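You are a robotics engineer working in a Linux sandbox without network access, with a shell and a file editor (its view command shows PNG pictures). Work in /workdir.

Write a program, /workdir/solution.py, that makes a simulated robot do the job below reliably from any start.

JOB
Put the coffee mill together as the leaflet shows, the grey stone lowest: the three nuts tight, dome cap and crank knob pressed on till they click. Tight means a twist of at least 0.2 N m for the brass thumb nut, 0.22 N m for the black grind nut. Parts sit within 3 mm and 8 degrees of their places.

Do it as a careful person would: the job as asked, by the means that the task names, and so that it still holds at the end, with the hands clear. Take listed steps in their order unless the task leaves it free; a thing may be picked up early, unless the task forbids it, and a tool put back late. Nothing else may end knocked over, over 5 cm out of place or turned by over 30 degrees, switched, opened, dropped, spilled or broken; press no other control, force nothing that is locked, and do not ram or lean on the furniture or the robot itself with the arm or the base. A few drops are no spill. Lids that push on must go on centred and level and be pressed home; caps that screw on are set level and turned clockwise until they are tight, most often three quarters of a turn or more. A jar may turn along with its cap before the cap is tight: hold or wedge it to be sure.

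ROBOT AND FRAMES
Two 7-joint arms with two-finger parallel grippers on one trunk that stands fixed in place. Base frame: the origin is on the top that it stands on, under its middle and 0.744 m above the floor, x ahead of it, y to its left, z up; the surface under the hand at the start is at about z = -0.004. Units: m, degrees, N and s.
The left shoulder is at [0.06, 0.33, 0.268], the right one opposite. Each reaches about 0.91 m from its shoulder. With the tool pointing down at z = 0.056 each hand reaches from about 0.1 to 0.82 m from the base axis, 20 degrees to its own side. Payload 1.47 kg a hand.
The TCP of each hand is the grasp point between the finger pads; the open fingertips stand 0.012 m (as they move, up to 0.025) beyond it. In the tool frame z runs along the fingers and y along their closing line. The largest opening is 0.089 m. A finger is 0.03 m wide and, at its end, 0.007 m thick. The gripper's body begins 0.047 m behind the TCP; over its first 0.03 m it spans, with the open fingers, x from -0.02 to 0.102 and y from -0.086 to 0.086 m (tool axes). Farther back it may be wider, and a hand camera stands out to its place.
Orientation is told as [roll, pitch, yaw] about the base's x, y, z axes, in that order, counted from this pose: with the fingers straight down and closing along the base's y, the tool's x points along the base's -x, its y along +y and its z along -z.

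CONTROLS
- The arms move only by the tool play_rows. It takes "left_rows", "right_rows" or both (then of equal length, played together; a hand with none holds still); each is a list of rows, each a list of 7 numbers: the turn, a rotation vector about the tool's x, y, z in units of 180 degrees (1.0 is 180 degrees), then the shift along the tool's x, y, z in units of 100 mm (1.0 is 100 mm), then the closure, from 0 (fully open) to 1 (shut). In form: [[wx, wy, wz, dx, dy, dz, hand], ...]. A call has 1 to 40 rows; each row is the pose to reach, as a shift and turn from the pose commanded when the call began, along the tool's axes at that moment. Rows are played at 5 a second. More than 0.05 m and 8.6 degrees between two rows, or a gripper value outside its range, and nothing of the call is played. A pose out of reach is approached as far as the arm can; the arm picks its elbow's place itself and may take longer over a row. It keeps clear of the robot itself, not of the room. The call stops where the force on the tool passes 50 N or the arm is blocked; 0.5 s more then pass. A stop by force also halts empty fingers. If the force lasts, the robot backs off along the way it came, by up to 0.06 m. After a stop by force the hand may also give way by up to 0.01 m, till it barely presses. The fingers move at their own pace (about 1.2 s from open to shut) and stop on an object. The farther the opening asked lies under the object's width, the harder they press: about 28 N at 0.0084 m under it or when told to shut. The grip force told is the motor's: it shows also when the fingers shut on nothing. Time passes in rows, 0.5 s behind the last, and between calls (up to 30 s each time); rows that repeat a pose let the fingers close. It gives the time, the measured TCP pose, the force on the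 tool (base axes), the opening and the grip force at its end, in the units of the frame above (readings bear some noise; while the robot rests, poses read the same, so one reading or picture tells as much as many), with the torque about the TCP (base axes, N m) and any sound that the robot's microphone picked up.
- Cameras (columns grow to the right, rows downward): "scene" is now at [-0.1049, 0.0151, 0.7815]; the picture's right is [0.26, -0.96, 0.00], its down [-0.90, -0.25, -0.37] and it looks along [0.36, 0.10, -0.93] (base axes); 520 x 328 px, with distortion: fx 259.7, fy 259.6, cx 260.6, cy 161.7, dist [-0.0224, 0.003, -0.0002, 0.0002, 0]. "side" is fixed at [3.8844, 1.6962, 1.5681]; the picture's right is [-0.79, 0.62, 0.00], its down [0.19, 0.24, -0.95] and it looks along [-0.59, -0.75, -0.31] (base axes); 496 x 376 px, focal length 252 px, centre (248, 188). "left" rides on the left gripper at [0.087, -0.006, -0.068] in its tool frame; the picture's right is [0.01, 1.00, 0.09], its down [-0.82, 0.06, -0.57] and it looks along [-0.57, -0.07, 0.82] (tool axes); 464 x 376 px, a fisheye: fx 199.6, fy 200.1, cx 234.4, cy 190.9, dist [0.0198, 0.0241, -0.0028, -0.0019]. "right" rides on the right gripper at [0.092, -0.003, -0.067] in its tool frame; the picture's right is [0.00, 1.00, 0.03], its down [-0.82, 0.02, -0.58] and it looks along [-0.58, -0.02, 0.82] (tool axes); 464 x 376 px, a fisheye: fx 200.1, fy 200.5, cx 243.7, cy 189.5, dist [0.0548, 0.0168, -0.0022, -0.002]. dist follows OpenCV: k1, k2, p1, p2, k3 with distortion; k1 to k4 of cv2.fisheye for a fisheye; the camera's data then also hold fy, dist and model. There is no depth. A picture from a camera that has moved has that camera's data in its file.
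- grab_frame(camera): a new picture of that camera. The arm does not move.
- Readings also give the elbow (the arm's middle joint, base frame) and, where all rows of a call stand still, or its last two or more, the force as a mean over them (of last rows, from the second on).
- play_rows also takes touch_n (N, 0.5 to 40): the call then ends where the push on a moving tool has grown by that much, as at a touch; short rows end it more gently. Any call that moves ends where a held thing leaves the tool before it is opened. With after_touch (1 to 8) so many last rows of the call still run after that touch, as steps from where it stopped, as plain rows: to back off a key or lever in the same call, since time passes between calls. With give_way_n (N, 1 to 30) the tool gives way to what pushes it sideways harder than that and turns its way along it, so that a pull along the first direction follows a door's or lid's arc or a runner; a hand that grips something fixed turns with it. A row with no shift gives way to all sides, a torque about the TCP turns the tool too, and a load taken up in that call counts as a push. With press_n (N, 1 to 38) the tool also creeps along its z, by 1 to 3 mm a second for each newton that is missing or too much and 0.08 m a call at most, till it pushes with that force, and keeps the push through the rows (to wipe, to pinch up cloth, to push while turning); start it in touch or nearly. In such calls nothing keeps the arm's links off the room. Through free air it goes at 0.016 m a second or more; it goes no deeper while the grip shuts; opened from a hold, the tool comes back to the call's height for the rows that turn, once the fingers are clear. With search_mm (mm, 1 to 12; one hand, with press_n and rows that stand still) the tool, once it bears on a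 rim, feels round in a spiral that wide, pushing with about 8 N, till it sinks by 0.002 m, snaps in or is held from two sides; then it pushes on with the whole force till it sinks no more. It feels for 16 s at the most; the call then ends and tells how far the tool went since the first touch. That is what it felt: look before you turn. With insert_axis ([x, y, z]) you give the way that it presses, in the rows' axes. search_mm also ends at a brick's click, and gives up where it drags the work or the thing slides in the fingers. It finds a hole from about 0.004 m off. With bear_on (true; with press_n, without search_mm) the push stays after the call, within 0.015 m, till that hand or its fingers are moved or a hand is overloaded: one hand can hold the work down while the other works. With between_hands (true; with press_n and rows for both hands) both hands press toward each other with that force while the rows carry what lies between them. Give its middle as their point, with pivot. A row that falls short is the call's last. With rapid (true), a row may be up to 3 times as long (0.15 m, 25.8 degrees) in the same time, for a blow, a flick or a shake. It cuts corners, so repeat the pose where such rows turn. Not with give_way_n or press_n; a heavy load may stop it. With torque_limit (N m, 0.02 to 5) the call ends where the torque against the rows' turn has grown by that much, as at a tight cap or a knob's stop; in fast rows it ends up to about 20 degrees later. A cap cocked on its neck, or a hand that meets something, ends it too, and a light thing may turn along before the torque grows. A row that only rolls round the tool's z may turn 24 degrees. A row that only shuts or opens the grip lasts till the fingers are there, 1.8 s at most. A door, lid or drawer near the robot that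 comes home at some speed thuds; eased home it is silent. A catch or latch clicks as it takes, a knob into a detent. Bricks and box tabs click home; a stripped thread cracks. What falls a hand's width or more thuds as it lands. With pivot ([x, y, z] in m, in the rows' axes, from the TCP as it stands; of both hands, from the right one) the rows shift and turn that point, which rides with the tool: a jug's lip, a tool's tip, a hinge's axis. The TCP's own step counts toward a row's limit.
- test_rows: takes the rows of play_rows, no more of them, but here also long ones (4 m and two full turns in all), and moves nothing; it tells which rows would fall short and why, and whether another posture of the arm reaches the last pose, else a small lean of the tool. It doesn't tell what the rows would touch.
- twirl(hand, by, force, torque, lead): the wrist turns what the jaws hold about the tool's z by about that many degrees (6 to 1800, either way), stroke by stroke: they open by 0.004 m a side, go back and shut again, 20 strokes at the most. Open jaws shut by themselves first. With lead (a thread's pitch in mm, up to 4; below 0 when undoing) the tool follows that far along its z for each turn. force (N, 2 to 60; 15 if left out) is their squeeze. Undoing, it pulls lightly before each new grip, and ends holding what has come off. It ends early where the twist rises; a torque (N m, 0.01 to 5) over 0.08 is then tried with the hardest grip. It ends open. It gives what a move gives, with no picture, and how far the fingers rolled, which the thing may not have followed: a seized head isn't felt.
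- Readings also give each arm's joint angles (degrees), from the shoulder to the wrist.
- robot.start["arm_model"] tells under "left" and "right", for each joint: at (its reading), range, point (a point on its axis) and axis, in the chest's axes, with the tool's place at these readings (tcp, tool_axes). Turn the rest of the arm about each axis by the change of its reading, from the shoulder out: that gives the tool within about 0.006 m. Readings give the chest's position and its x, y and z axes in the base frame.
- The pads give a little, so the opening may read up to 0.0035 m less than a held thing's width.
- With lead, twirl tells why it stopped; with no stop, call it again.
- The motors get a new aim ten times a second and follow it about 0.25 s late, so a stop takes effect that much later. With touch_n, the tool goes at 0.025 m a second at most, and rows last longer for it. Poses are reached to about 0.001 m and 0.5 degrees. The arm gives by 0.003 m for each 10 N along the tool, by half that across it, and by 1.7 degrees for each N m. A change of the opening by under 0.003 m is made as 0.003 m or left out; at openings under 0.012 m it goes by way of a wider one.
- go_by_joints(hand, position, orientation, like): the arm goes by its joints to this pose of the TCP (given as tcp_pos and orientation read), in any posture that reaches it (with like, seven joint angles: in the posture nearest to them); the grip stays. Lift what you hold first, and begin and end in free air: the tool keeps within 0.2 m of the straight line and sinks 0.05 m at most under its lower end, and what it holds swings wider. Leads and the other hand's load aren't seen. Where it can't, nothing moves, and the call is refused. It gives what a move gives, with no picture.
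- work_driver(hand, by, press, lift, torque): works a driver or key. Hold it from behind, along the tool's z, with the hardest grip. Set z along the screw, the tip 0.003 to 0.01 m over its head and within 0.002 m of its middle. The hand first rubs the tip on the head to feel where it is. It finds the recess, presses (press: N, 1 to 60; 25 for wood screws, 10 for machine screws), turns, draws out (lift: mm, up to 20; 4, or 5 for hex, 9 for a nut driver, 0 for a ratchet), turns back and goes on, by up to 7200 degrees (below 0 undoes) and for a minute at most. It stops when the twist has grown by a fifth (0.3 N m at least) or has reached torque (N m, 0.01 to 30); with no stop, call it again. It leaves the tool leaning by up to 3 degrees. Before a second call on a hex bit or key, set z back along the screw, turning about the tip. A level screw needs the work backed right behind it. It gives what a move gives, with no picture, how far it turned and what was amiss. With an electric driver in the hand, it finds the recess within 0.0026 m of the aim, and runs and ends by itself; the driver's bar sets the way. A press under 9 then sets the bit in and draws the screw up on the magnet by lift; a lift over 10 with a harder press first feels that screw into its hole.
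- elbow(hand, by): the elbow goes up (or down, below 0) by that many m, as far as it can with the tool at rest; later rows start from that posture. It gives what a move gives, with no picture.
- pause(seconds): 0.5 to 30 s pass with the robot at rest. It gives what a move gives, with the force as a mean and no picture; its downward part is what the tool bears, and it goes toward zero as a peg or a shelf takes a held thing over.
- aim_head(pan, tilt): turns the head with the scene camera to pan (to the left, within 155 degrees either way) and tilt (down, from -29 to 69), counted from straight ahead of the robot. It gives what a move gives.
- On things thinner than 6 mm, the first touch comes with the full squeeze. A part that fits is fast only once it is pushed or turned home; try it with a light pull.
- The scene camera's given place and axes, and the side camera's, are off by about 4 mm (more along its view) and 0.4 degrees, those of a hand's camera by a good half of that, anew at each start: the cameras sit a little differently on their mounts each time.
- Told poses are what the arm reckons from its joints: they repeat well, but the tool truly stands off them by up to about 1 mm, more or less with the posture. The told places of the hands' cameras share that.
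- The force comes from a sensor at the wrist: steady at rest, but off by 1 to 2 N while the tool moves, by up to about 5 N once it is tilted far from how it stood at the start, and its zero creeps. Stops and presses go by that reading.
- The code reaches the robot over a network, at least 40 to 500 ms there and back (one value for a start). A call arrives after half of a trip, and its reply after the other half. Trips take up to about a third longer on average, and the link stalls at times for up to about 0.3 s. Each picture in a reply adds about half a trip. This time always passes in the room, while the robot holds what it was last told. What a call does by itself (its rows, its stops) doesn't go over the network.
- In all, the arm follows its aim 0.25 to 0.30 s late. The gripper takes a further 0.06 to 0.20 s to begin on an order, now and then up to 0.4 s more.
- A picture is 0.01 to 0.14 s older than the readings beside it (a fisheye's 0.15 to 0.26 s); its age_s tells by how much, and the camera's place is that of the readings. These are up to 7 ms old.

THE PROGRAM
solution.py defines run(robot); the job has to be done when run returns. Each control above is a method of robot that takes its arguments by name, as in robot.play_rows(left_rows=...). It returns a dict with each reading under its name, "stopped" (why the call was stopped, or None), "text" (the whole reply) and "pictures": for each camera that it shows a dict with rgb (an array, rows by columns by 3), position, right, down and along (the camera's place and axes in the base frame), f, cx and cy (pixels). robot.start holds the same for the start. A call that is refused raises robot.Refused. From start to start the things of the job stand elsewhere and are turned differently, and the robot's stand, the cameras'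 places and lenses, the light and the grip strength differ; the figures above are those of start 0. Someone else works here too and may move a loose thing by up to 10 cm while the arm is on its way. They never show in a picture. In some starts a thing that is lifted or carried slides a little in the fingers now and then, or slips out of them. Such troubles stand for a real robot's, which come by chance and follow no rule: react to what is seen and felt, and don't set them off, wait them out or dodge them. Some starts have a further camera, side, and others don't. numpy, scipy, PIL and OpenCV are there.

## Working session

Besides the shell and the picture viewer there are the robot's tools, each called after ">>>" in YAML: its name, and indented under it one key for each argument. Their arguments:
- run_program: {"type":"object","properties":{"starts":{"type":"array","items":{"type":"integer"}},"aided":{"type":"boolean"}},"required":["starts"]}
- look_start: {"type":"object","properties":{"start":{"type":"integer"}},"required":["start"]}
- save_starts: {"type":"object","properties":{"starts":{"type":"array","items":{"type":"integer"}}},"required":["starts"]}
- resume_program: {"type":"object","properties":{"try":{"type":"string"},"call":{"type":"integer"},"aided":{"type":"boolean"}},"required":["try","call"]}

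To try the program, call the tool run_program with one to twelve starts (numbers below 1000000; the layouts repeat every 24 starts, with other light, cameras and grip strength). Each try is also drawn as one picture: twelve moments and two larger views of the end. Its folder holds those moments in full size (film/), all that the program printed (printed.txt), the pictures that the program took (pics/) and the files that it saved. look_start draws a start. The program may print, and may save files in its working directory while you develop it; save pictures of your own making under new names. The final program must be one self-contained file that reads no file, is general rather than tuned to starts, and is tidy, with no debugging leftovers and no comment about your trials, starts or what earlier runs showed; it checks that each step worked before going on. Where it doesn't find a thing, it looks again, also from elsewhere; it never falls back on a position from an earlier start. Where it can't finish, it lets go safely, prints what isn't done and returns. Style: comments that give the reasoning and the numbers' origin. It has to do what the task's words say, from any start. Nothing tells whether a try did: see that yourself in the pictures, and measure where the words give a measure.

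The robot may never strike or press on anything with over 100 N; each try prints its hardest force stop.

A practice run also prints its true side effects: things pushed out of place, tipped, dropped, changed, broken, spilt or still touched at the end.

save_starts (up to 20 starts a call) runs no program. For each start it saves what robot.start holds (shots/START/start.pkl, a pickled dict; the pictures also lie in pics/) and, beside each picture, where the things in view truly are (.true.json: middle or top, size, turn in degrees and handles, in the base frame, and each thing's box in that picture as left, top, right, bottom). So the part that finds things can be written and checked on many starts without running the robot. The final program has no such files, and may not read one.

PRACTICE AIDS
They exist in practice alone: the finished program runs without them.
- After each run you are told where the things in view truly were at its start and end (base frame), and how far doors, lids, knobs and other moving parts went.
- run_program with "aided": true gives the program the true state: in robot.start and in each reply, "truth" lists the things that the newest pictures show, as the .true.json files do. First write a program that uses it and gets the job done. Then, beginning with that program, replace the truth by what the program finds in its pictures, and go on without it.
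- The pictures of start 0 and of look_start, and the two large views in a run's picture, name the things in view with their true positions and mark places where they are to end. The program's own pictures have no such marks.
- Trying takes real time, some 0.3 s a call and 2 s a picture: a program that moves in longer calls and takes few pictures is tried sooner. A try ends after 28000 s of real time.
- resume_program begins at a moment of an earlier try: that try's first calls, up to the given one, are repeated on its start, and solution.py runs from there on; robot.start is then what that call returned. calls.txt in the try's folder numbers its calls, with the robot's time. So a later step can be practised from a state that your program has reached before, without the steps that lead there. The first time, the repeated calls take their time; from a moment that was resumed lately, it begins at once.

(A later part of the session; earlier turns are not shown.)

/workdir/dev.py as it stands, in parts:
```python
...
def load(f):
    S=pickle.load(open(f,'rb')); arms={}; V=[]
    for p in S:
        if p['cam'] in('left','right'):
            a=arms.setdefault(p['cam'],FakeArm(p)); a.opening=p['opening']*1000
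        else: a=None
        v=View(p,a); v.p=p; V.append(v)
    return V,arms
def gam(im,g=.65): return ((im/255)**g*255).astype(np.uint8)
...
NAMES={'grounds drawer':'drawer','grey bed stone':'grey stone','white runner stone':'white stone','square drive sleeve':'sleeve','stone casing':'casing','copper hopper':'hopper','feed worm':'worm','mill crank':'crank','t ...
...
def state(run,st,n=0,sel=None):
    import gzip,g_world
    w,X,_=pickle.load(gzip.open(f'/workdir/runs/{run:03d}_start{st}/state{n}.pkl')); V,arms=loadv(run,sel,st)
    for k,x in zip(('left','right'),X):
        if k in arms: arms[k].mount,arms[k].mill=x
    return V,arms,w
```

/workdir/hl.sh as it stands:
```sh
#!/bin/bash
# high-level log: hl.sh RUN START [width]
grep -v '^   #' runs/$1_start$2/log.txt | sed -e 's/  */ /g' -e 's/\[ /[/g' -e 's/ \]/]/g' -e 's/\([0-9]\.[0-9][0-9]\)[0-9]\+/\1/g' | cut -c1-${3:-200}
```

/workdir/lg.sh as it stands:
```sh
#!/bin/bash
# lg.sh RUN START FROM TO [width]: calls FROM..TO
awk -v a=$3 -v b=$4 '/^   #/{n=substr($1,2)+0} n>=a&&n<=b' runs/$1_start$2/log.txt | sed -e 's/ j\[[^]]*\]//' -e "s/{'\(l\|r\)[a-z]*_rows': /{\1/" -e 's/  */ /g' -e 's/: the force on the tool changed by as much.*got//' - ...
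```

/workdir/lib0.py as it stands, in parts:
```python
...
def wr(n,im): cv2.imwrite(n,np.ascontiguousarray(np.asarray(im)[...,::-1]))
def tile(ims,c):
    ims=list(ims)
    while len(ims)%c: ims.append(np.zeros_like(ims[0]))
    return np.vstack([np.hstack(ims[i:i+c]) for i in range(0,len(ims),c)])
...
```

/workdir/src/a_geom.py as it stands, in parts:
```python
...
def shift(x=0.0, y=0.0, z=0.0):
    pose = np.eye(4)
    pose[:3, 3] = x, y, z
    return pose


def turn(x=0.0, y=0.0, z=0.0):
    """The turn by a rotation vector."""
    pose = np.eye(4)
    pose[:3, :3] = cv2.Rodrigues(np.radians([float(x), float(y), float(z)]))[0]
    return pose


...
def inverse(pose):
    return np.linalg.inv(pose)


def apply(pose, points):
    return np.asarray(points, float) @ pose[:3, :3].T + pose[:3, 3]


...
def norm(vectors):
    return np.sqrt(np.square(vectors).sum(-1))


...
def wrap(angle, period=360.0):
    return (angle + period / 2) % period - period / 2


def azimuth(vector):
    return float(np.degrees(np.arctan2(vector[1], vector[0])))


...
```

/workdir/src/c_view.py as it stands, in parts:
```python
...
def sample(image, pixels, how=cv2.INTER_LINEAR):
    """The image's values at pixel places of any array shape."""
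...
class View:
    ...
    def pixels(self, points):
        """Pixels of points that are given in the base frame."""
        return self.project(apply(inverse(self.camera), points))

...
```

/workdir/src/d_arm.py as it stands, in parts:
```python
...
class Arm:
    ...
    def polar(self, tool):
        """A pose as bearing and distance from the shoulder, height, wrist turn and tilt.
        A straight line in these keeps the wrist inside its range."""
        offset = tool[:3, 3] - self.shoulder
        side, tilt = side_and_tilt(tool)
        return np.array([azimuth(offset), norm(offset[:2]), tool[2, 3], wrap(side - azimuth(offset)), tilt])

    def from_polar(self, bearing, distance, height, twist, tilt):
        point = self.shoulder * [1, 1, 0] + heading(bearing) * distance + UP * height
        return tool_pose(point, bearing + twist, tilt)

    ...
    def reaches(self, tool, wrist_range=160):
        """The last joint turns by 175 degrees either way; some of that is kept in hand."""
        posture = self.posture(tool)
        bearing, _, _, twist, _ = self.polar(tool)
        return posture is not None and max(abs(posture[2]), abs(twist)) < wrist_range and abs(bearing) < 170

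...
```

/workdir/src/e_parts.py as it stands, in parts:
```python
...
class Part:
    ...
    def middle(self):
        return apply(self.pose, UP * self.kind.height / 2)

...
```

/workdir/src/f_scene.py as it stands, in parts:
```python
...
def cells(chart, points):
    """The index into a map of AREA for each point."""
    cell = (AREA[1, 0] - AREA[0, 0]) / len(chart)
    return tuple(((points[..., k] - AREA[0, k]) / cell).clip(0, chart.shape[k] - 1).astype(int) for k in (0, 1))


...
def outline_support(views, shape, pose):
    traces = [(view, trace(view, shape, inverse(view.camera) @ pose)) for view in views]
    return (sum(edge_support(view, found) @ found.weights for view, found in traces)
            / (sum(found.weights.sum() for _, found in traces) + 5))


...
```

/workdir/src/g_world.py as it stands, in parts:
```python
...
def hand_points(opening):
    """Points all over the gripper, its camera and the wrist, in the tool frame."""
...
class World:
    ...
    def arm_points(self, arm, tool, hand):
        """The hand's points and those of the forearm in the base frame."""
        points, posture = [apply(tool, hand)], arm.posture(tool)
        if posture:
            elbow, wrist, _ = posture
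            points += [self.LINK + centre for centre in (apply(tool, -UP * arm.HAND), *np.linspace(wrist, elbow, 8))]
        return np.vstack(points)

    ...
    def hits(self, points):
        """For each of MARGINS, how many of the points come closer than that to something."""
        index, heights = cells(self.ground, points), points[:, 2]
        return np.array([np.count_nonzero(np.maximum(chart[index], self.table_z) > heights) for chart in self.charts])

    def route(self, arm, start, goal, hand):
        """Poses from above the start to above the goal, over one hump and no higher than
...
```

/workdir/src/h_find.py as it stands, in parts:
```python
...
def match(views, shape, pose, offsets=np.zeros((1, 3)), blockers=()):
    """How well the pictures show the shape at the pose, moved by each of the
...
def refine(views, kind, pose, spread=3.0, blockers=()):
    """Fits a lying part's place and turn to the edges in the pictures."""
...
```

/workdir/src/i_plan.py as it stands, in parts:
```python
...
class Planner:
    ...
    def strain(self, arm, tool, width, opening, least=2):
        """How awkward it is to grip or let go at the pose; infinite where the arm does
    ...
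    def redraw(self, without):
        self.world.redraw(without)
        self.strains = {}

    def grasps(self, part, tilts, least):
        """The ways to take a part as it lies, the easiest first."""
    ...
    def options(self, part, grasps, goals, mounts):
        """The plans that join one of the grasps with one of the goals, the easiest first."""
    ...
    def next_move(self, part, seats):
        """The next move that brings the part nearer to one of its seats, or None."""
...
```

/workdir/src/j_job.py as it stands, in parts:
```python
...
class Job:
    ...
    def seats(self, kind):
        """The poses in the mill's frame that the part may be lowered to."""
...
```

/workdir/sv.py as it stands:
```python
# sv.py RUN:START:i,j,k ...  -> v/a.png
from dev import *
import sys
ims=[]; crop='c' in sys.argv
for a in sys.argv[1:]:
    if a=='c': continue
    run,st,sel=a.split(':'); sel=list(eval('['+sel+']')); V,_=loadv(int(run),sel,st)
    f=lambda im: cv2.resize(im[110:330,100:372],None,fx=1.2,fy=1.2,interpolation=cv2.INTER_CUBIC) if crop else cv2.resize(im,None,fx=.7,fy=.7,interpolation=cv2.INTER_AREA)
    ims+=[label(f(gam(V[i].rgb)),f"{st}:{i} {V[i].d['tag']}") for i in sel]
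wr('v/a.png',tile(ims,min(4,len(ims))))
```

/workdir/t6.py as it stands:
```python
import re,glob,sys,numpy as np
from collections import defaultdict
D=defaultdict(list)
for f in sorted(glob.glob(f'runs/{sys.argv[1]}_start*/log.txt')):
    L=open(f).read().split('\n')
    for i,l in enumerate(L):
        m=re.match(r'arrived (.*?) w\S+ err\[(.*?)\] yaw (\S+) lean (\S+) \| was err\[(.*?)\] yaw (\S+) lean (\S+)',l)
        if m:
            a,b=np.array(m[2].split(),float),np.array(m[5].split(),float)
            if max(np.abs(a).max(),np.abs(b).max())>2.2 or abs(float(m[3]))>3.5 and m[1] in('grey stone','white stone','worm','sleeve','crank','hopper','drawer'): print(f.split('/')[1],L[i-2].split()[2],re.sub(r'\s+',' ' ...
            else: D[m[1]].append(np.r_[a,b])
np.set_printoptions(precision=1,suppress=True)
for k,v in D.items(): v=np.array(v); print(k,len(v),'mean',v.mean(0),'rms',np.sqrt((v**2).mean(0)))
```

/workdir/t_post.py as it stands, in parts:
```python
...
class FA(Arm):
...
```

```bash
cd /workdir && for n in $(grep -B1 '^TROUBLE set' runs/028_start100/log.txt | grep -o '^   #[0-9]*' | tr -d ' #' | head -3); do ./lg.sh 028 100 $((n-3)) $n 130; done; n=$(grep -B1 '^TROUBLE pick worm' runs/028_start118/log.txt | grep -o '^   #[0-9]*' | tr -d ' #' | head -1); grep -E "^   #($n|$((n-1))) " runs/028_start118/log.txt | tr -s ' ' | cut -c1-200; grep 'view.*thumb' runs/028_start100/log.txt | awk '{printf $3":"$5" "}'
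```

```text
 #1030 t1203.5 {l1} p[352.3 -304.5 19.4] o[0.2 55. 30.2] w22.8 g28.6 F[1.4 0.2 -0.1] T[-0.08 0.17 -0.02] 
gripped thumb nut w-1.8
 #1031 t1204.7 {l3} p[351.7 -304.4 49.4] o[0.2 55. 30.2] w22.8 g27.6 F[0.9 0.3 -1.] T[-0.1 0.16 0.] 
 #1032 t1206.1 {l3} p[352. -304.3 122.4] o[0.2 55. 30.3] w22.8 g28.2 F[1.3 0.4 -1.1] T[-0.11 0.2 -0.01] 
 #1033 t1214.9 {l40} p[275.1 -69. 128.7] o[0. -34.9 -135.] w0.0 g12.7 F[0.9 0.3 -0.6] T[-0.12 0.17 -0.03] heard: thud | stopped in
TROUBLE set thumb nut Trouble(stopped in row 40: the held thing left the tool)
 #1137 t1363.8 {r1} p[285.8 -47.4 31.5] o[-0.2 15. -90.1] w24.4 g28.1 F[-0.1 -0.1 0.8] T[0. 0. 0.01] 
gripped thumb nut w-0.2
 #1138 t1365.3 {r4} p[285.2 -47.4 61.6] o[-0.2 15. -90.1] w24.4 g28.1 F[0.2 0. 0.] T[0. 0.02 0.02] 
 #1139 t1366.1 {r1} p[285.5 -47.5 83.6] o[-0.2 15. -90.1] w24.4 g28.1 F[0.4 0. -0.1] T[0.02 0.05 0.02] 
 #1140 t1367.9 {r6} p[399.7 1.1 83.3] o[0.1 14.8 -134.4] w0.0 g22.4 F[-0.7 0.1 0.1] T[0.01 -0.09 0.] stopped in row 6: the held th
TROUBLE set thumb nut Trouble(stopped in row 6: the held thing left the tool)
 #1378 t1622.3 {r1} p[236.7 352.2 56.] o[0. 15. -75.9] w20.8 g28.9 F[-0.2 0. 0.8] T[0. -0.04 0.01] 
gripped worm w-0.2
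 #1379 t1623.5 {r3} p[235.4 351.7 86.2] o[0. 14.9 -75.9] w20.8 g28.1 F[-0.3 -0.1 -0.2] T[0.01 -0.04 0.] 
 #1380 t1624.6 {r2} p[236.3 351.7 113.1] o[0. 15. -75.9] w20.8 g28.0 F[-0.2 -0.2 -0.2] T[0.03 -0.03 0.] 
 #1381 t1625.4 {r10} p[236.3 351.6 112.7] o[0. 14.9 -75.9] w20.8 g27.9 F[-0.2 -0.2 -0.3] T[0.03 -0.03 0.] right hand out of reach,
TROUBLE set worm Trouble(the arm fell short)
 #754 t1056.6 r988 play_rows {'right_rows': 40} p[201.8 399.7 112.6] o[ -0.2 -24.5 131. ] w40.0 g0.0 F[ 1. 0.1 -0.6] T[0. 0.12 0.03] j[68, 54, 10, 61, 16, 53, 114] 
 #755 t1058.3 r989 play_rows {'right_rows': 1} p[177.7 407.4 113. ] o[ 0. -25.2 131.4] w40.0 g0.0 F[-0.1 0.8 -0.7] T[-0.11 0.01 0.01] j[51, 63, 47, 60, -24, 53, 133] 
46:confirm 47:confirm 94:pick 95:pick 96:put 97:pick 101:pick 102:pick 103:set 104:pick 105:pick 106:find 107:find 108:find 109:confirm 110:confirm 111:confirm 112:confirm 113:confirm 114:confirm 115:confirm 116:confirm 117:confirm 118:confirm 119:confirm 120:confirm 121:confirm 122:confirm 123:confirm 124:confirm 125:confirm 126:confirm 127:confirm 128:confirm 129:pick 130:pick 131:find 132:find 133:find 134:confirm 135:confirm 136:pick 137:pick 138:put 
```

```bash
cd /workdir && ./hl.sh 028 108 130 | sed -n '/PLAN hopper/,/STATE/p' | grep -v '^ test\|^inhand' | head -13;  ./hl.sh 028 108 130 | sed -n '/^crank crank/,$p' | grep -v '^ test\|^inhand\|^final\|^gripp' | sed -n '5,22p'; ./hl.sh 028 113 130 | tail -7 | head -6; grep 'view.*hopper' runs/028_start108/log.txt | awk '{printf $1" "$3":"$5" "}'; grep 'view.*knob' runs/028_start108/log.txt | awk '{printf $1" "$3":"$5" "}'
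```

```text
PLAN hopper left mount 0.8 [-7.37 646.27 46.93 81.43 33.] [-27.35 386.68 149.04 -18.49 33.]
close hopper 0.51 [697. 235. 18.] err[-0.54 -0.6 -0.33] yaw -0 lean 0/0
final hopper 0.48 [698. 235. 18.] err[-0.47 -0.54 -0.33] yaw 0 lean 0/0
gripped hopper w1.6
arrived hopper w0.8 err[-3.75 -0.24 -1.69] yaw -7 lean 1/1 | was err[-3.83 -0.24 -1.51] yaw -7 lean 0/1
gap hopper 3 [3. 0.62 19.4]
gap hopper 3 [1.2 -1.28 18.2]
gap hopper 5 [4.7 2.52 17.9]
gap hopper 7 [3.1 7.52 18.]
gap hopper None [2.9 7.82 18.2]
TROUBLE put hopper Trouble('it does not go down to its seat')
arrived hopper w-1.7 err[-2.9 -0.08 2.84] yaw -17 lean 11/10 | was err[1.05 -0.08 1.85] yaw -17 lean 0/10
PLAN hopper left mount 0.9 [10.18 220.48 46.93 4.82 33.] [-27.35 386.68 149.04 -18.49 33.]
PLAN knob right mount 0.9 [83.47 475.08 44.59 -98.47 -0.] [58.32 517.74 198.28 1.68 -0.]
close knob 0.43 [114. 141. 19.] err[-1.08 0.03 -0.26] yaw -15 lean 0/0
arrived knob w-0.6 err[-0.68 -0.82 0.56] yaw 180 lean 0/0 | was err[-0.68 -0.82 0.56] yaw 180 lean 0/0
gap knob 3 [0.24 0.27 -0.29]
seated knob w-0.6
TROUBLE press knob Trouble('stopped in row 1 (right hand): the held thing left the tool; the commanded pose is now the measured on
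press 12 -4.79 -21.79 None
press 18 -4.79 -21.59 None
press 24 -4.79 -21.69 None
press 30 -4.79 -21.69 None
press 38 -4.79 -21.69 None
TROUBLE press knob Trouble('it does not click')
press 12 -4.99 -21.29 None
press 18 -4.99 -21.19 None
press 24 -4.99 -21.19 None
press 30 -4.99 -21.19 None
press 38 -4.99 -21.19 None
TROUBLE press knob Trouble('it does not click')
arrived cap w-0.0 err[1.11 -0.32 -1.19] yaw -41 lean 0/0 | was err[1.11 -0.32 -1.19] yaw -41 lean 0/0
gap cap 3 [0.34 0.38 0.62]
seated cap w-0.0
press 12 -3.68 -3.68 None
press 18 -3.68 -3.88 None
press 24 -3.68 -6.58 snap
#399 73:pick #403 74:pick #411 75:put #429 76:set #439 77:pick #446 78:pick #450 79:pick #458 80:put #190 44:confirm #195 45:confirm #957 107:pick #961 108:pick #969 109:set #982 110:pick #986 111:pick #994 112:put 
```

```bash
cd /workdir && ./lg.sh 028 108 400 409 125 | grep -v '^final\|view'; ./lg.sh 028 108 996 1003 150;  n=$(grep -B1 '^press 12' runs/028_start113/log.txt | grep -o '^   #[0-9]*' | tr -d ' #' | head -1); ./lg.sh 028 113 $((n-7)) $((n+3)) 150 | grep -v ^press; python sv.py 28:108:74,75,112 28:113:$(grep 'view.*put cap' runs/028_start113/log.txt | awk '{printf $3","}')
```

```text
 #400 t650.4 {l1} p[700.1 245.9 96.7] o[0. -33.2 -106.] w80.5 g0.1 F[-0.3 0.2 0.4] T[0.01 -0.02 0.03] 
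 #401 t653.4 {l11, touch_n: 5} p[700.4 245.9 46.9] o[0. -33.2 -106.] w80.5 g0.0 F[-0.3 0.3 0.3] T[-0.01 -0.01 0.03] 
 #404 t657.1 {l1} p[700.4 246. 46.8] o[0.1 -33.2 -106.4] w61.6 g27.6 F[-0.2 0.5 0.5] T[-0.01 0.02 0.08] 
gripped hopper w1.6
 #405 t658.6 {l4} p[700.3 246.6 77.3] o[0. -33.1 -106.4] w61.2 g26.7 F[-0.3 -0.1 -2.] T[0.07 -0.02 0.02] 
 #406 t659.9 {l2} p[700.7 246.7 107.2] o[0. -33.1 -106.4] w61.2 g26.8 F[-0.3 0.7 -2.4] T[-0.07 -0.01 0.03] 
 #407 t663.6 {l15} p[402.5 153. 271.4] o[0.1 -33.1 133.6] w60.8 g25.7 F[-0.7 -0.2 -2.3] T[0. -0.04 -0.05] 
 #408 t664.6 {l1} p[403. 153.1 265.3] o[0.1 -33.1 133.8] w60.8 g25.7 F[-0.7 -0.3 -2.2] T[0.02 -0.07 -0.06] 
 #409 t665.6 GBJ p[403.1 153. 265.5] o[0.1 -33.1 133.8] w60.8 g25.8 F[-0.7 -0.1 -2.2] T[-0.02 -0.07 -0.05] 
 #996 t1723.8 {r6, touch_n: 4} p[332.3 110.8 199.7] o[-0.1 0.2 -120.] w29.2 g28.1 F[0.9 -0.8 1.5] T[0.19 0.01 0.01] stopped in row 6
gap knob 3 [0.24 0.27 -0.29]
seated knob w-0.6
 #997 t1725.2 {r1} p[332.4 110.7 199.7] o[-0.2 0.2 -120.] w40.0 g0.1 F[0.3 -1.2 0.6] T[0.17 0.03 0.02] 
 #999 t1726.6 {r2} p[332.6 110.3 236.7] o[0.1 -0.1 -120.1] w28.8 g27.9 F[0.6 -1. 0.6] T[0.16 0.08 0.] 
 #1000 t1727.6 {r1} p[331.3 110.6 236.8] o[0.1 -0.1 -120.1] w7.6 g3.2 F[0.5 -1.1 0.8] T[0.17 0.06 0.] 
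 #1001 t1728.1 {r1} p[331.5 110.5 236.8] o[0.1 -0.1 -120.1] w0.0 g22.9 F[0.4 -0.9 0.4] T[0.15 0.05 0.01] heard: thud | stopped in row 1: the held thin
TROUBLE press knob Trouble(stopped in row 1: the held thing left the tool)
 #1002 t1729.7 {r4} p[332.1 110.1 291.5] o[0.1 0. -120.1] w0.0 g23.6 F[0.4 -1.4 0.5] T[0.21 0.04 0.01] 
 #1237 t1999.1 {l2} p[374.3 166.6 245.2] o[0. -0.1 179.9] w16.7 g27.2 F[0.4 0.6 -1.1] T[-0.08 0.09 0.] 
 #1238 t2000.1 {l1} p[374.4 166.6 244.9] o[0. -0.1 179.9] w16.7 g27.6 F[0.5 0.5 -1.1] T[-0.06 0.1 0.] 
 #1239 t2001.1 {l1} p[374.6 166.4 239.7] o[0. -0.1 179.9] w16.7 g28.3 F[0.5 0.7 -0.8] T[-0.09 0.1 -0.01] 
 #1240 t2002.2 {l1} p[374.7 166.4 239.8] o[0. -0.1 179.9] w16.7 g28.5 F[0.5 0.7 -0.8] T[-0.09 0.1 0.] 
 #1241 t2003.2 GBJ p[374.7 166.4 239.8] o[0. -0.1 179.9] w16.7 g28.1 F[0.6 0.6 -0.9] T[-0.08 0.1 0.] 
 #1242 t2005.7 {l7, touch_n: 4} p[374.4 166.6 221.] o[0. -0.1 179.9] w16.7 g28.3 F[0. 0.8 -0.2] T[-0.09 0.11 0.] stopped in row 7
 #1243 t2007.6 {l13, touch_n: 12} p[374.5 166.6 221.] o[0. -0.1 179.9] w16.7 g27.5 F[-0.5 1.2 0.3] T[-0.08 0.11 -0.01] stopped in row 6
 #1244 t2009.9 {l13, touch_n: 18} p[374.9 166.5 220.8] o[0. -0.1 179.9] w16.7 g28.3 F[-0.1 1.1 0.6] T[-0.08 0.14 0.] stopped in row 8
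 #1245 t2013.0 {l13, touch_n: 24} p[375.3 166.7 218.1] o[-0.2 0.2 180.] w16.3 g27.7 F[-0.3 1. -0.2] T[-0.05 0.03 0.01] heard: snap | stopped in row 12
 #1246 t2014.4 {l3} p[374.7 167.1 255.4] o[0.1 0.1 -180.] w0.0 g22.6 F[0.4 0.9 -0.6] T[-0.12 0.09 0.] stopped in row 3: the held thing left the tool
```

View /workdir/v/a.png

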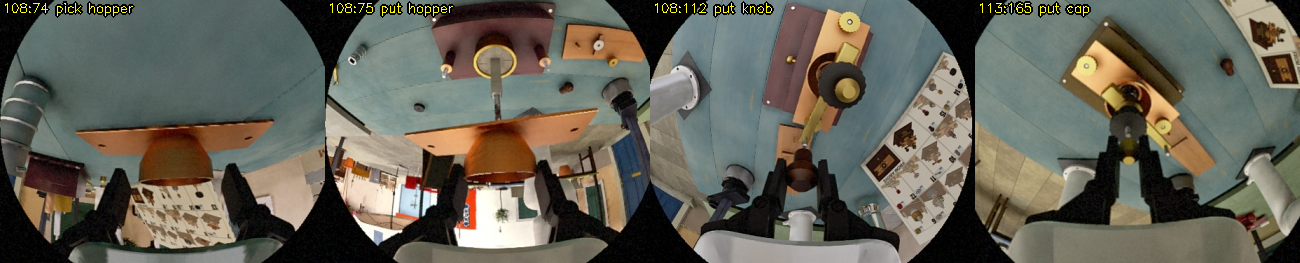

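```bash
cd /workdir && for d in runs/02[678]_start*; do r=${d:5:3}; s=${d##*start}; ./hl.sh $r $s 200 | grep 'PLAN hopper\|gripped hopper\|arrived hopper\|gap hopper' | sed -e 's/PLAN hopper \(.\)[a-z]* mount [0-9.]* \[.*\] \[\(\S*\) \S* \S* \(\S*\) .*/\n'$s' \1 \2 \3/' -e 's/gripped hopper//' -e 's/arrived hopper \(\S*\).*was/\1/' -e 's/ lean.*//' -e 's/gap hopper.* \(\S*\)\]/g\1/' | tr '\n' ' '; echo; done | grep '[0-9]'; python - <<'E'
from dev import *
for st in (100,108,113,118):
    V,arms,w=state(28,st,0,[]); print(st,round(azimuth(w.mill[:3,0])),round(w.scale,3))
E
```

```text
 109 l -41.76 -50.83  w-1.6 w-1.6 err[-0.66 0.14 0.42] yaw 0 g0.3 
 109 l -41.78 -50.84  w-1.6 w-1.6 err[-0.84 -0.15 0.55] yaw 0 g0.14 
 100 l -26.28 -68.16  w-1.5 w-1.5 err[-0.57 0.32 0.81] yaw 1 g0.66 
 108 l -27.35 -18.49  w1.6 w0.8 err[-3.83 -0.24 -1.51] yaw -7 g19.4 g18.2 g17.9 g18. g18.2 w-1.7 err[1.05 -0.08 1.85] yaw -17  108 l -27.35 -18.49  108 l -28.46 -107.39  w-1.1 w-1.1 err[-0.28 0.26 1.24] yaw 0 g0.38 
 113 l -25.71 73.13  w-1.4 w-1.4 err[0.82 -0.25 -1.45] yaw 0 g-0.52 
 118 l -40.88 -49.77  w-1.0 w-1.0 err[-0.76 -0.1 1.21] yaw -1 g0.07 
100 -94 0.991
108 -136 1.064
113 -133 1.045
118 -91 0.932
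```

```bash
cd /workdir && ./hl.sh 028 113 110 | sed -n '/PLAN sleeve/,/STATE/p' | grep -v '^ test\|^inhand\|^final' | head -12; ./hl.sh 028 118 110 | sed -n '/PLAN sleeve/,/STATE/p' | grep -v '^ test\|^inhand\|TROUB' | head -9;  ./hl.sh 028 113 110 | sed -n '/PLAN washer/,/STATE/p' | grep -v '^ test\|^inhand\|^final' | head -6; grep 'view.*pick sleeve' runs/028_start113/log.txt runs/028_start118/log.txt | awk '{printf $2" "$4" "}'
```

```text
PLAN sleeve right mount 0.5 [66.38 441.57 85.98 -130.75 -0.] [57.66 587.6 157.05 -10.24 -0.]
close sleeve 0.22 [238. 66. 42.] err[2.52 -8.28 0.63] yaw -11 lean 0/0
TROUBLE pick sleeve Moved('it is no longer there')
guess sleeve 0.43 [234. 73. 42.] err[-1.18 -0.63 0.63] yaw 5 lean 0/0
close sleeve 0.17 [237. 75. 42.] err[1.91 1.13 0.63] yaw 21 lean 0/0
guess sleeve 0.05 [395. 171. 78.] err[159.73 96.6 37.31] yaw 30 lean 90/0
TROUBLE confirm sleeve Trouble('there is no clear way')
guess sleeve 0.43 [234. 73. 42.] err[-1.1 -0.58 0.63] yaw 5 lean 0/0
close sleeve 0.17 [237. 75. 42.] err[1.92 0.99 0.63] yaw 21 lean 0/0
guess sleeve 0.05 [395. 168. 78.] err[159.52 94.28 37.31] yaw 30 lean 90/0
guess sleeve 0.47 [235. 75. 42.] err[-0.26 0.67 0.63] yaw 2 lean 0/0
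close sleeve 0.36 [235. 73. 42.] err[0.08 -1.46 0.63] yaw 13 lean 0/0
PLAN sleeve left mount 0.2 [-68.17 433.77 80.09 -7.69 -0.] [-39.3 337.03 143.47 -51.35 0.]
close sleeve 0.42 [220. -67. 30.] err[-1.29 5.62 -7.6] yaw 3 lean 0/0
PLAN sleeve left mount 0.0 [-68.1 428.28 72.63 -3.75 -0.] [-39.3 337.03 143.47 -51.35 0.]
close sleeve 0.37 [220. -67. 30.] err[-1.22 5.71 -7.6] yaw 5 lean 0/0
final sleeve 0.08 [220. -67. 30.] err[-1.46 5.51 -7.6] yaw 9 lean 0/0
PLAN sleeve left mount 0.0 [-68.13 428.31 72.63 1.76 -0.] [-39.3 337.03 143.47 -51.35 0.]
close sleeve 0.35 [221. -72. 38.] err[0.43 0.55 -0.14] yaw -4 lean 0/0
PLAN sleeve left mount 0.1 [-68.14 433.62 80.09 -10.91 -0.] [-39.3 337.03 143.47 -51.35 -0.]
close sleeve 0.42 [220. -67. 30.] err[-0.86 5.66 -7.6] yaw 3 lean 0/0
PLAN washer left mount 4.3 [-64.98 323.12 35.04 -70.02 -0.] [-27.49 354.36 179.26 27.49 -0.]
close washer 0.88 [198. 37. 11.] err[0.57 -0.11 0.32] yaw 137 lean 0/0
TROUBLE pick washer Trouble('it is not held')
guess washer 0.87 [188. 45. 11.] err[-0.05 -0.31 0.32] yaw 137 lean 0/0
close washer 0.85 [188. 45. 11.] err[0.37 -0.08 0.32] yaw 137 lean 0/0
PLAN washer right mount 4.6 [71.1 396.29 35.04 -71.1 -0.] [57.66 587.6 179.26 32.34 -0.]
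#420 71 #567 108 #602 114 #637 120 #641 121 #355 64 #363 65 #367 66 #374 67 #381 68 #389 69 #397 70 #401 71 
```

```bash
cd /workdir && n=$(grep -B1 '^TROUBLE pick washer' runs/028_start113/log.txt | grep -o '^   #[0-9]*' | tr -d ' #' | head -1); ./lg.sh 028 113 $((n-5)) $n 130; python sv.py c 28:113:71,121,$(grep 'view.*pick washer' runs/028_start113/log.txt | head -2 | awk '{printf $3","}') 28:118:64,66,69,71
```

```text
 #989 view 144 left pick washer
close washer 0.88 [198. 37. 11.] err[0.57 -0.11 0.32] yaw 137 lean 0/0
 #990 t1626.8 {l1} p[197.8 37.4 85.2] o[0. 0.1 45.1] w45.6 g0.0 F[0.1 0.5 -0.8] T[-0.07 0.03 0.] 
 #991 t1629.8 {l11, touch_n: 5} p[197.8 36.9 35.] o[0. 0. 45.1] w45.6 g0.1 F[0.1 0.4 -0.9] T[-0.05 0.03 0.] 
 #993 view 145 left pick washer
final washer 0.87 [198. 37. 11.] err[0.56 -0.19 0.32] yaw 137 lean 0/0
 #994 t1633.6 {l1} p[198.1 36.7 36.3] o[0. 0. 45.1] w0.0 g22.3 F[-0.3 1.5 4.2] T[-0.01 0.01 -0.01] 
TROUBLE pick washer Trouble(it is not held)
```

View /workdir/v/a.png

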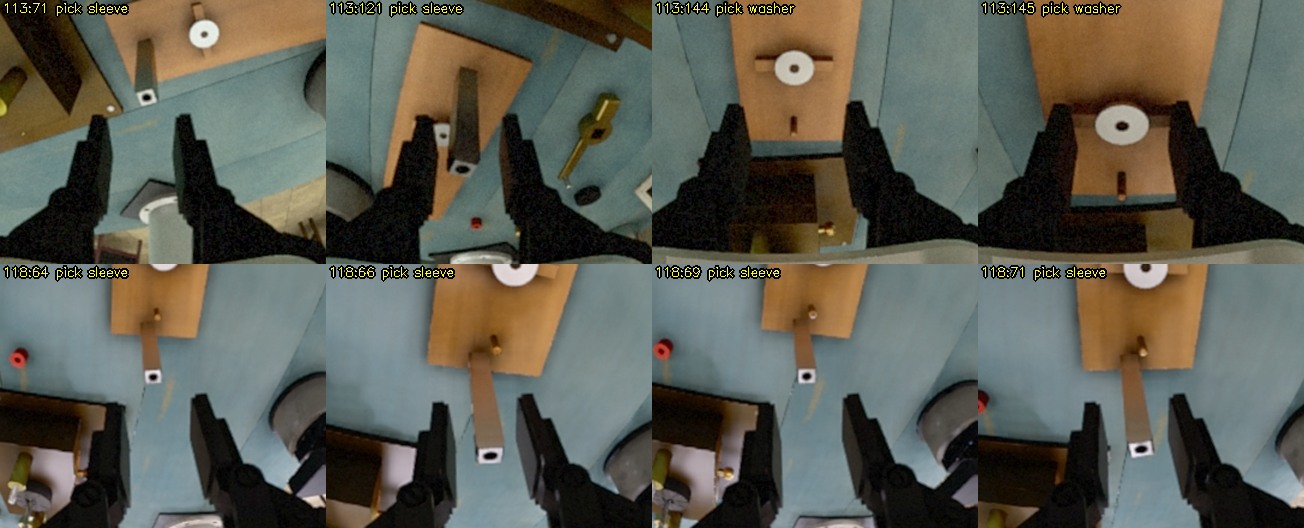

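```bash
cd /workdir && grep -B40 '^close sleeve 0.17' runs/028_start113/log.txt | grep 'view.*confirm' | head -3; python - <<'E'
from dev import *
from j_job import *
import re
lines=open('runs/028_start113/log.txt').read().split('\n')
i=next(i for i,l in enumerate(lines) if l.startswith('close sleeve 0.17'))
sel=[int(l.split()[2]) for l in lines[i-20:i] if ' view ' in l][-2:]+[71]
V,arms,w=state(28,113,2,sel)
kind=next(p.kind for p in w.loose if p.kind.name=='sleeve'); ims=[]
print([p.middle.round() for p in w.loose if p.kind is kind])
for i in sel:
    v=V[i]; t=[t for t in V[71].d['truth'] if 'sleeve' in t['name']][0]; p=kind.shape.points
    pose=shift(*np.array(t['centre'])*1000)@turn(z=t['yaw'])@shift(*-(p.min(0)+p.max(0))/2); pose=refine([v],kind,pose,1.0)
    print(i,outline_support([v],kind.shape,pose),match([v],kind.shape,pose),sample(v.colour,v.pixels(apply(pose,np.array([[4,4,kind.height],[-4,-4,kind.height]])))).round(2).tolist())
    c=v.pixels(apply(pose,UP*50)).astype(int); ims.append(cv2.resize(np.pad(gam(v.rgb),((60,60),(60,60),(0,0)))[c[1]:c[1]+120,c[0]:c[0]+120],None,fx=2.5,fy=2.5,interpolation=cv2.INTER_CUBIC))
wr('v/a.png',tile(ims,3))
E
```

```text
   #442 view 75 right confirm sleeve
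   #447 view 76 right confirm sleeve
   #452 view 77 left confirm sleeve
[array([237.,  75.,  42.])]
75 0.6097942175589361 [0.12] [[-0.10000000149011612, -0.07000000029802322, -0.4000000059604645], [-0.0, -0.10999999940395355, -0.3100000023841858]]
76 0.7675670586919946 [0.46] [[0.07999999821186066, -0.11999999731779099, 0.30000001192092896], [-0.009999999776482582, -0.029999999329447746, 0.5799999833106995]]
71 0.7530644819789691 [0.41] [[-0.05000000074505806, -0.009999999776482582, 0.7200000286102295], [-0.07000000029802322, 0.009999999776482582, 0.8600000143051147]]
```

View /workdir/v/a.png

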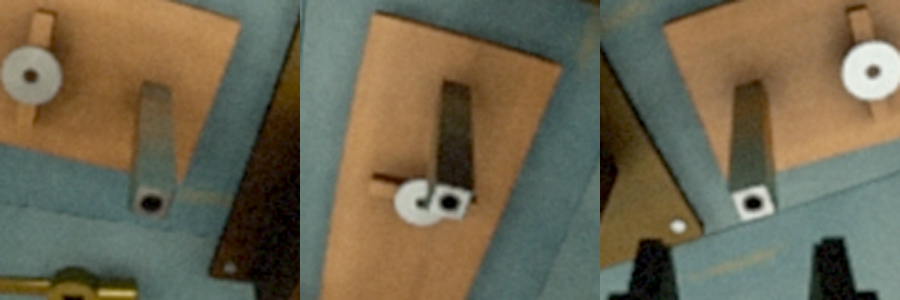

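```bash
cd /workdir && ./hl.sh 028 115 130 | grep -i 'sleeve\|^ test' | head; sed -n 1,30p t4.py | grep -n "class FA" -A4; python - <<'E'
from dev import *
from j_job import *
from t_post import FA
V,_,w=state(28,115,2,[])
arms=[FA('left'),FA('right')]
for a in arms: a.aim=a.from_polar(70*a.outward,420,420,0,0)
P=Planner(w,arms,lambda a,t,h: bool(w.route(a,a.aim,t,h)))
part=next(p for p in w.loose if p.kind.name=='sleeve'); P.redraw([part])
print(part.middle,w.mill[:3,3],[a.polar(shift(*part.middle))[:2] for a in arms])
print(len(P.grasps(part,(0,),2)),[(g.arm.name,g.arm.polar(part.pose@g.hold).round().tolist()) for g in P.grasps(part,P.SHIFT_TILTS,2)][:8])
E
```

```text
seen sleeve 0.19 [294. 3. 43.] err[-0.37 0.58 -0.08] yaw 6 lean 0/0
 test left [-76.39 638.14 101.96 76.39 0.] 14 left hand would fall short: row 2, 3, 4, 5, 6, 7, 8, 9, 10, 11, 12, 13, 14 (row 2: t
guess sleeve 0.19 [294. 3. 43.] err[-0.37 0.58 -0.08] yaw 6 lean 0/0
close sleeve 0.44 [294. -0. 43.] err[-0.46 -2.06 -0.08] yaw 1 lean 0/0
 test left [70.71 217.99 24.77 45.06 33.] 20 left hand would fall short: row 20 (row 20: joint 1, 2 at its end (1 is at the should
 test left [-87.68 483.63 77.7 57.68 15.] 28 left hand would fall short: row 27, 28 (row 27: the arm would meet the other arm; sho
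 test left [-87.59 482.1 77.7 72.59 15.] 28 left hand would fall short: row 27, 28 (row 27: the arm would meet the other arm; shor
END scale 1.01 drawer [0, -21, 8] -0; grey stone [0, 0, 59] -0; white stone [-186, -174, 0] -12; sleeve [126, -55, 8] -4; casing [
3:class FA(Arm):
4-    def __init__(s,n): s.name=n; s.outward=1 if n=='left' else -1; s.shoulder=np.array([60,330.*s.outward,268]); s.aim=s.from_polar(70*s.outward,420,420,0,0)
5-def dry(W):
6-    arms=[FA('left'),FA('right')]; J=Job.__new__(Job); J.world=W; J.crank_turn=lambda:0
7-    P=J.planner=Planner(W,arms,lambda a,t,h:W.route(a,a.aim,t,h) is not None); J.approachable=P.approachable; J.arms=arms; J.active=None
[293.54  -0.06  42.92] [343.65 132.08  -4.11] [array([-54.72, 404.33]), array([ 54.71, 404.23])]
16 [('right', [55.0, 404.0, 87.0, -56.0, 0.0]), ('left', [-55.0, 404.0, 87.0, 54.0, 0.0]), ('left', [-55.0, 404.0, 87.0, 144.0, 0.0]), ('right', [55.0, 404.0, 87.0, -146.0, 0.0]), ('right', [55.0, 404.0, 87.0, 34.0, 0.0]), ('left', [-55.0, 404.0, 87.0, -36.0, 0.0]), ('right', [55.0, 404.0, 87.0, 124.0, 0.0]), ('left', [-55.0, 404.0, 87.0, -126.0, 0.0])]
```

```bash
cd /workdir && ./hl.sh 028 115 300 | tail -9 | head -3; ./lg.sh 028 115 355 362 130 | grep '#'; python - <<'E'
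from dev import *
from j_job import *
from t_post import FA
V,_,w=state(28,115,2,[])
arms=[FA('left'),FA('right')]
for a in arms: a.aim=a.from_polar(70*a.outward,420,420,0,0)
P=Planner(w,arms,lambda a,t,h: bool(w.route(a,a.aim,t,h)))
part=next(p for p in w.loose if p.kind.name=='sleeve'); P.redraw([part])
J=Job.__new__(Job); J.world=w
pl=P.next_move(part,J.seats(part.kind)); print(pl and (pl.mounts,pl.grasp.arm.name))
E
cat runs/028_start115/printed.txt | cut -c1-200; tail -3 runs/028_start115/calls.txt; sed -n '360,364p' runs/028_start115/calls.txt
```

```text
 test left [-87.68 483.63 77.7 57.68 15.] 28 left hand would fall short: row 27, 28 (row 27: the arm would meet the other arm; short by 0.02 m and 2.0 degrees; no clear posture reaches the last pose from here; it does with the tool turned by [-7
 test left [-87.59 482.1 77.7 72.59 15.] 28 left hand would fall short: row 27, 28 (row 27: the arm would meet the other arm; short by 0.00 m and 0.0 degrees; no clear posture reaches the last pose from here; it does with the tool turned by [-
TROUBLE put grey stone Trouble('no hand can bring it to its place')
 #355 t647.4 {l3, press_n: 6, search_mm: 3, insert_axis: [0.54, -0.0, 0.84]} p[342.9 120.9 91.] o[0.5 -33.5 87.9] w48.4 g26.9 F[0.
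 #356 t648.8 {l2, touch_n: 4} p[342.9 121. 90.6] o[0.5 -33.5 87.9] w48.4 g26.5 F[-0.1 -0.8 -0.3] T[0.1 -0.04 -0.03] stopped in row
 #357 t653.3 {l3, press_n: 6, search_mm: 3, insert_axis: [0.55, -0.01, 0.83]} p[341.9 121.6 84.8] o[0.5 -33.6 87.2] w48.4 g27.1 F[
 #358 t654.9 {l1} p[341.9 121.6 84.8] o[0.5 -33.6 87.2] w59.2 g0.1 F[0.1 -0.3 0.] T[0.05 -0.01 0.] 
 #359 t656.6 {l3} p[341.8 121.8 125.] o[0.5 -33.5 87.2] w59.2 g0.1 F[0. -0.2 0.] T[0.04 -0.01 -0.01] 
 #360 t659.0 {l5} p[341.9 121.6 236.3] o[-0.1 -33.4 87.4] w59.2 g0.0 F[-0.5 -0.9 -0.2] T[0.12 -0.07 -0.03] 
 #361 t667.2 {l32} p[203.4 725.2 419.] o[-0.1 0.1 -109.9] w59.2 g0.0 F[-0.1 -0.5 -0.3] T[0.08 -0.03 -0.01] 
None
Stopped at the sleeve: no hand can bring it to its place. Not done: sleeve, white stone, casing, hopper, thumb nut, thumb nut, worm, crank, washer, spacer, grind nut, cap, knob.
772 947.6 s pause
773 948.1 s grab_frame
774 955.7 s play_rows
360 659.0 s play_rows
361 667.2 s play_rows
362 667.6 s test_rows
363 668.1 s test_rows
364 668.8 s test_rows
```

```bash
cd /workdir && python - <<'E'
from dev import *
from j_job import *
from t_post import FA
V,_,w=state(28,115,2,[])
arms=[FA('left'),FA('right')]
for a in arms: a.aim=a.from_polar(70*a.outward,420,420,0,0)
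P=Planner(w,arms,lambda a,t,h: bool(w.route(a,a.aim,t,h)))
part=next(p for p in w.loose if p.kind.name=='sleeve'); P.redraw([part])
J=Job.__new__(Job); J.world=w
G=P.grasps(part,(0,),2); O=P.options(part,G,J.seats(part.kind),True); print(len(O))
g=G[1]; 
for s in J.seats(part.kind):
    t=w.mill@s@g.hold; pts=w.arm_points(g.arm,t,hand_points(22)); bad=w.charts[1][cells(w.ground,pts)]>pts[:,2]
    print(g.arm.polar(t).round(),g.arm.reaches(t),w.hits(pts),apply(inverse(t),pts[bad])[:2].round().tolist(),(w.charts[1][cells(w.ground,pts)]-pts[:,2]).max().round(1))
print(w.scale)
E
```

```text
0
[-35. 346. 155. -53.   0.] True [  0   0   0  35 173 375] [] -11.3
[-35. 346. 155.  37.  -0.] True [  0   0   0  35 171 378] [] -11.3
[-35. 346. 155. 127.  -0.] True [  0   0   0  35 173 376] [] -11.3
[ -35.  346.  155. -143.    0.] True [  0   0   0  34 171 381] [] -11.3
1.0114674021543364
```

```bash
cd /workdir
grep -h '^   test' runs/02[5678]_start*/log.txt | sed -e 's/.*(row [0-9]*: //' -e 's/short by [0-9.]* m and [0-9.]* degrees//' | cut -c1-75 | sort | uniq -c | sort -rn | head -12; cat src/a_geom.py | sed -n '20,200p' | grep -A3 '^def \(tool_pose\|side_and_tilt\|between\|wrap\|heading\)' | grep -v '^--\|^$'
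```

```text
    176 the arm would meet the other arm; ; no clear posture reaches the last pose 
     39 the arm would meet the other arm; ; another posture of the arm reaches the 
      3 joint 2, 7 at its end (1 is at the shoulder); ; another posture of the arm 
      2 the arm would meet the other arm; ; another posture of th
      1 the arm would meet the robot's body; ; another posture of the arm reaches t
      1 the arm would meet the other arm; ; another posture of the arm reaches 
      1 the arm would meet the other arm; ; another posture of the arm re
      1 the arm would meet the other arm; ; another posture of the 
      1 the arm would meet the other arm; ; another posture o
      1 the arm would meet the other arm; ; another posture
      1 the arm is stretched; ; another posture of the arm reaches the last pose)
      1 joint 1, 2 at its end (1 is at the shoulder); ; another posture of the arm 
def wrap(angle, period=360.0):
    return (angle + period / 2) % period - period / 2
def heading(angle):
    return np.array([np.cos(np.radians(angle)), np.sin(np.radians(angle)), 0.0])
def between(first, last, share):
    step = inverse(first) @ last
    return first @ shift(*step[:3, 3] * share) @ turn(*rotation_vector(step) * share)
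def tool_pose(point, side, tilt=0.0):
    """The tool at a point, its camera toward the azimuth `side`. With tilt 0
    the fingers point down; above 0 the hand leans toward its camera."""
    return shift(*point) @ turn(z=side) @ turn(y=tilt) @ turn(x=180)
def side_and_tilt(tool):
    side = azimuth(tool[:3, 1]) + 90
    return side, float(np.degrees(np.arctan2(-tool[:3, 2] @ heading(side), -tool[2, 2])))
from devlog import *  # DEV
```

```bash
cd /workdir && cat > yw.py <<'E'
# yaw of the stack's parts over time
from dev import *
from j_job import *
import sys,pickle
run=int(sys.argv[1])
for st in sys.argv[2:]:
    _,_,w=state(run,st,0,[]); last={}; out=[]
    with open(f'runs/{run:03d}_start{st}/views.pkl','rb') as f:
        while True:
            try: d=pickle.load(f)
            except EOFError: break
            ch=''
            for t in d['truth']:
                n=NAMES.get(t['name'])
                if n in('crank','worm','sleeve','white stone') and norm(np.array(t['centre'][:2])*1000-w.mill[:2,3])<30 and t['foot_top_z'][0]*1000<w.table_z+145*w.scale:
                    y=round(wrap(t['yaw']-azimuth(w.mill[:3,0]),90))
                    if last.get(n)!=y: ch+=f' {n[:2]}{y}'; last[n]=y
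            if ch: out.append(f"{d['tag']}:{ch}")
    print(st,'; '.join(out))
E
python yw.py 28 100 108 113; python yw.py 27 109; for s in 100 108 113; do ./hl.sh 028 $s 150 | grep '^twists' | tail -2; done
```

```text
100 pick white stone: sl-1; pick casing: wh0 sl0; pick hopper: wh1 sl1; pick crank: sl0 wo0; pick washer: sl-1 cr-1; pick cap: wh-1 sl-4 wo-4 cr-6; end: cr-5
108 pick white stone: sl-1; pick casing: wh-5 sl-5; set hopper: wh18 sl22; pick crank: wh5 sl2 wo2; pick washer: cr0; pick cap: wh2 sl-2 wo-3 cr-6
113 pick white stone: sl-1; pick casing: wh-2 sl-2; pick hopper: wh0 sl0; pick crank: wh-1 sl-1 wo-1; pick washer: sl0 wo0 cr0; pick grind nut: wo-1; pick cap: wh-3 sl-5 wo-6 cr-7
109 pick white stone: sl0; pick casing: wh-1 sl-1; pick crank: sl0 wo0; pick washer: cr0; pick cap: wh-2 sl-2 wo-3 cr-3; end: wo-2
twists [0.31 0.23 0.22 0.16 0.15 0.13 0.07 0.04 -0.02 -0.04 -0.04 0.2 0.23 0.3 0.36]
twists [0.12 0.09 0.1 0.1 0.1 0.11 0.17 0.11 0.15 0.14 0.17 0.2 0.23 0.2 0.21 0.26 0.29 0.33]
twists [0.12 0.15 0.11 0.1 0.09 0.11 0.1 0.1 0.1 0.17 0.13 0.13 0.13 0.14 0.14 0.2 0.14 0.14 0.21 0.14 0.16 0.19 0.17 0.19 0.22]
twists [0.27 0.33]
twists [0.25 0.29 0.31 0.42]
twists [0.1 0.14 0.11 0.07 0.1 0.06 0.06 0.13 0.08 0.14 0.12 0.07 0.08 0.16 0.16 0.16 0.18 0.19 0.2 0.2 0.21 0.25 0.25 0.34]
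```

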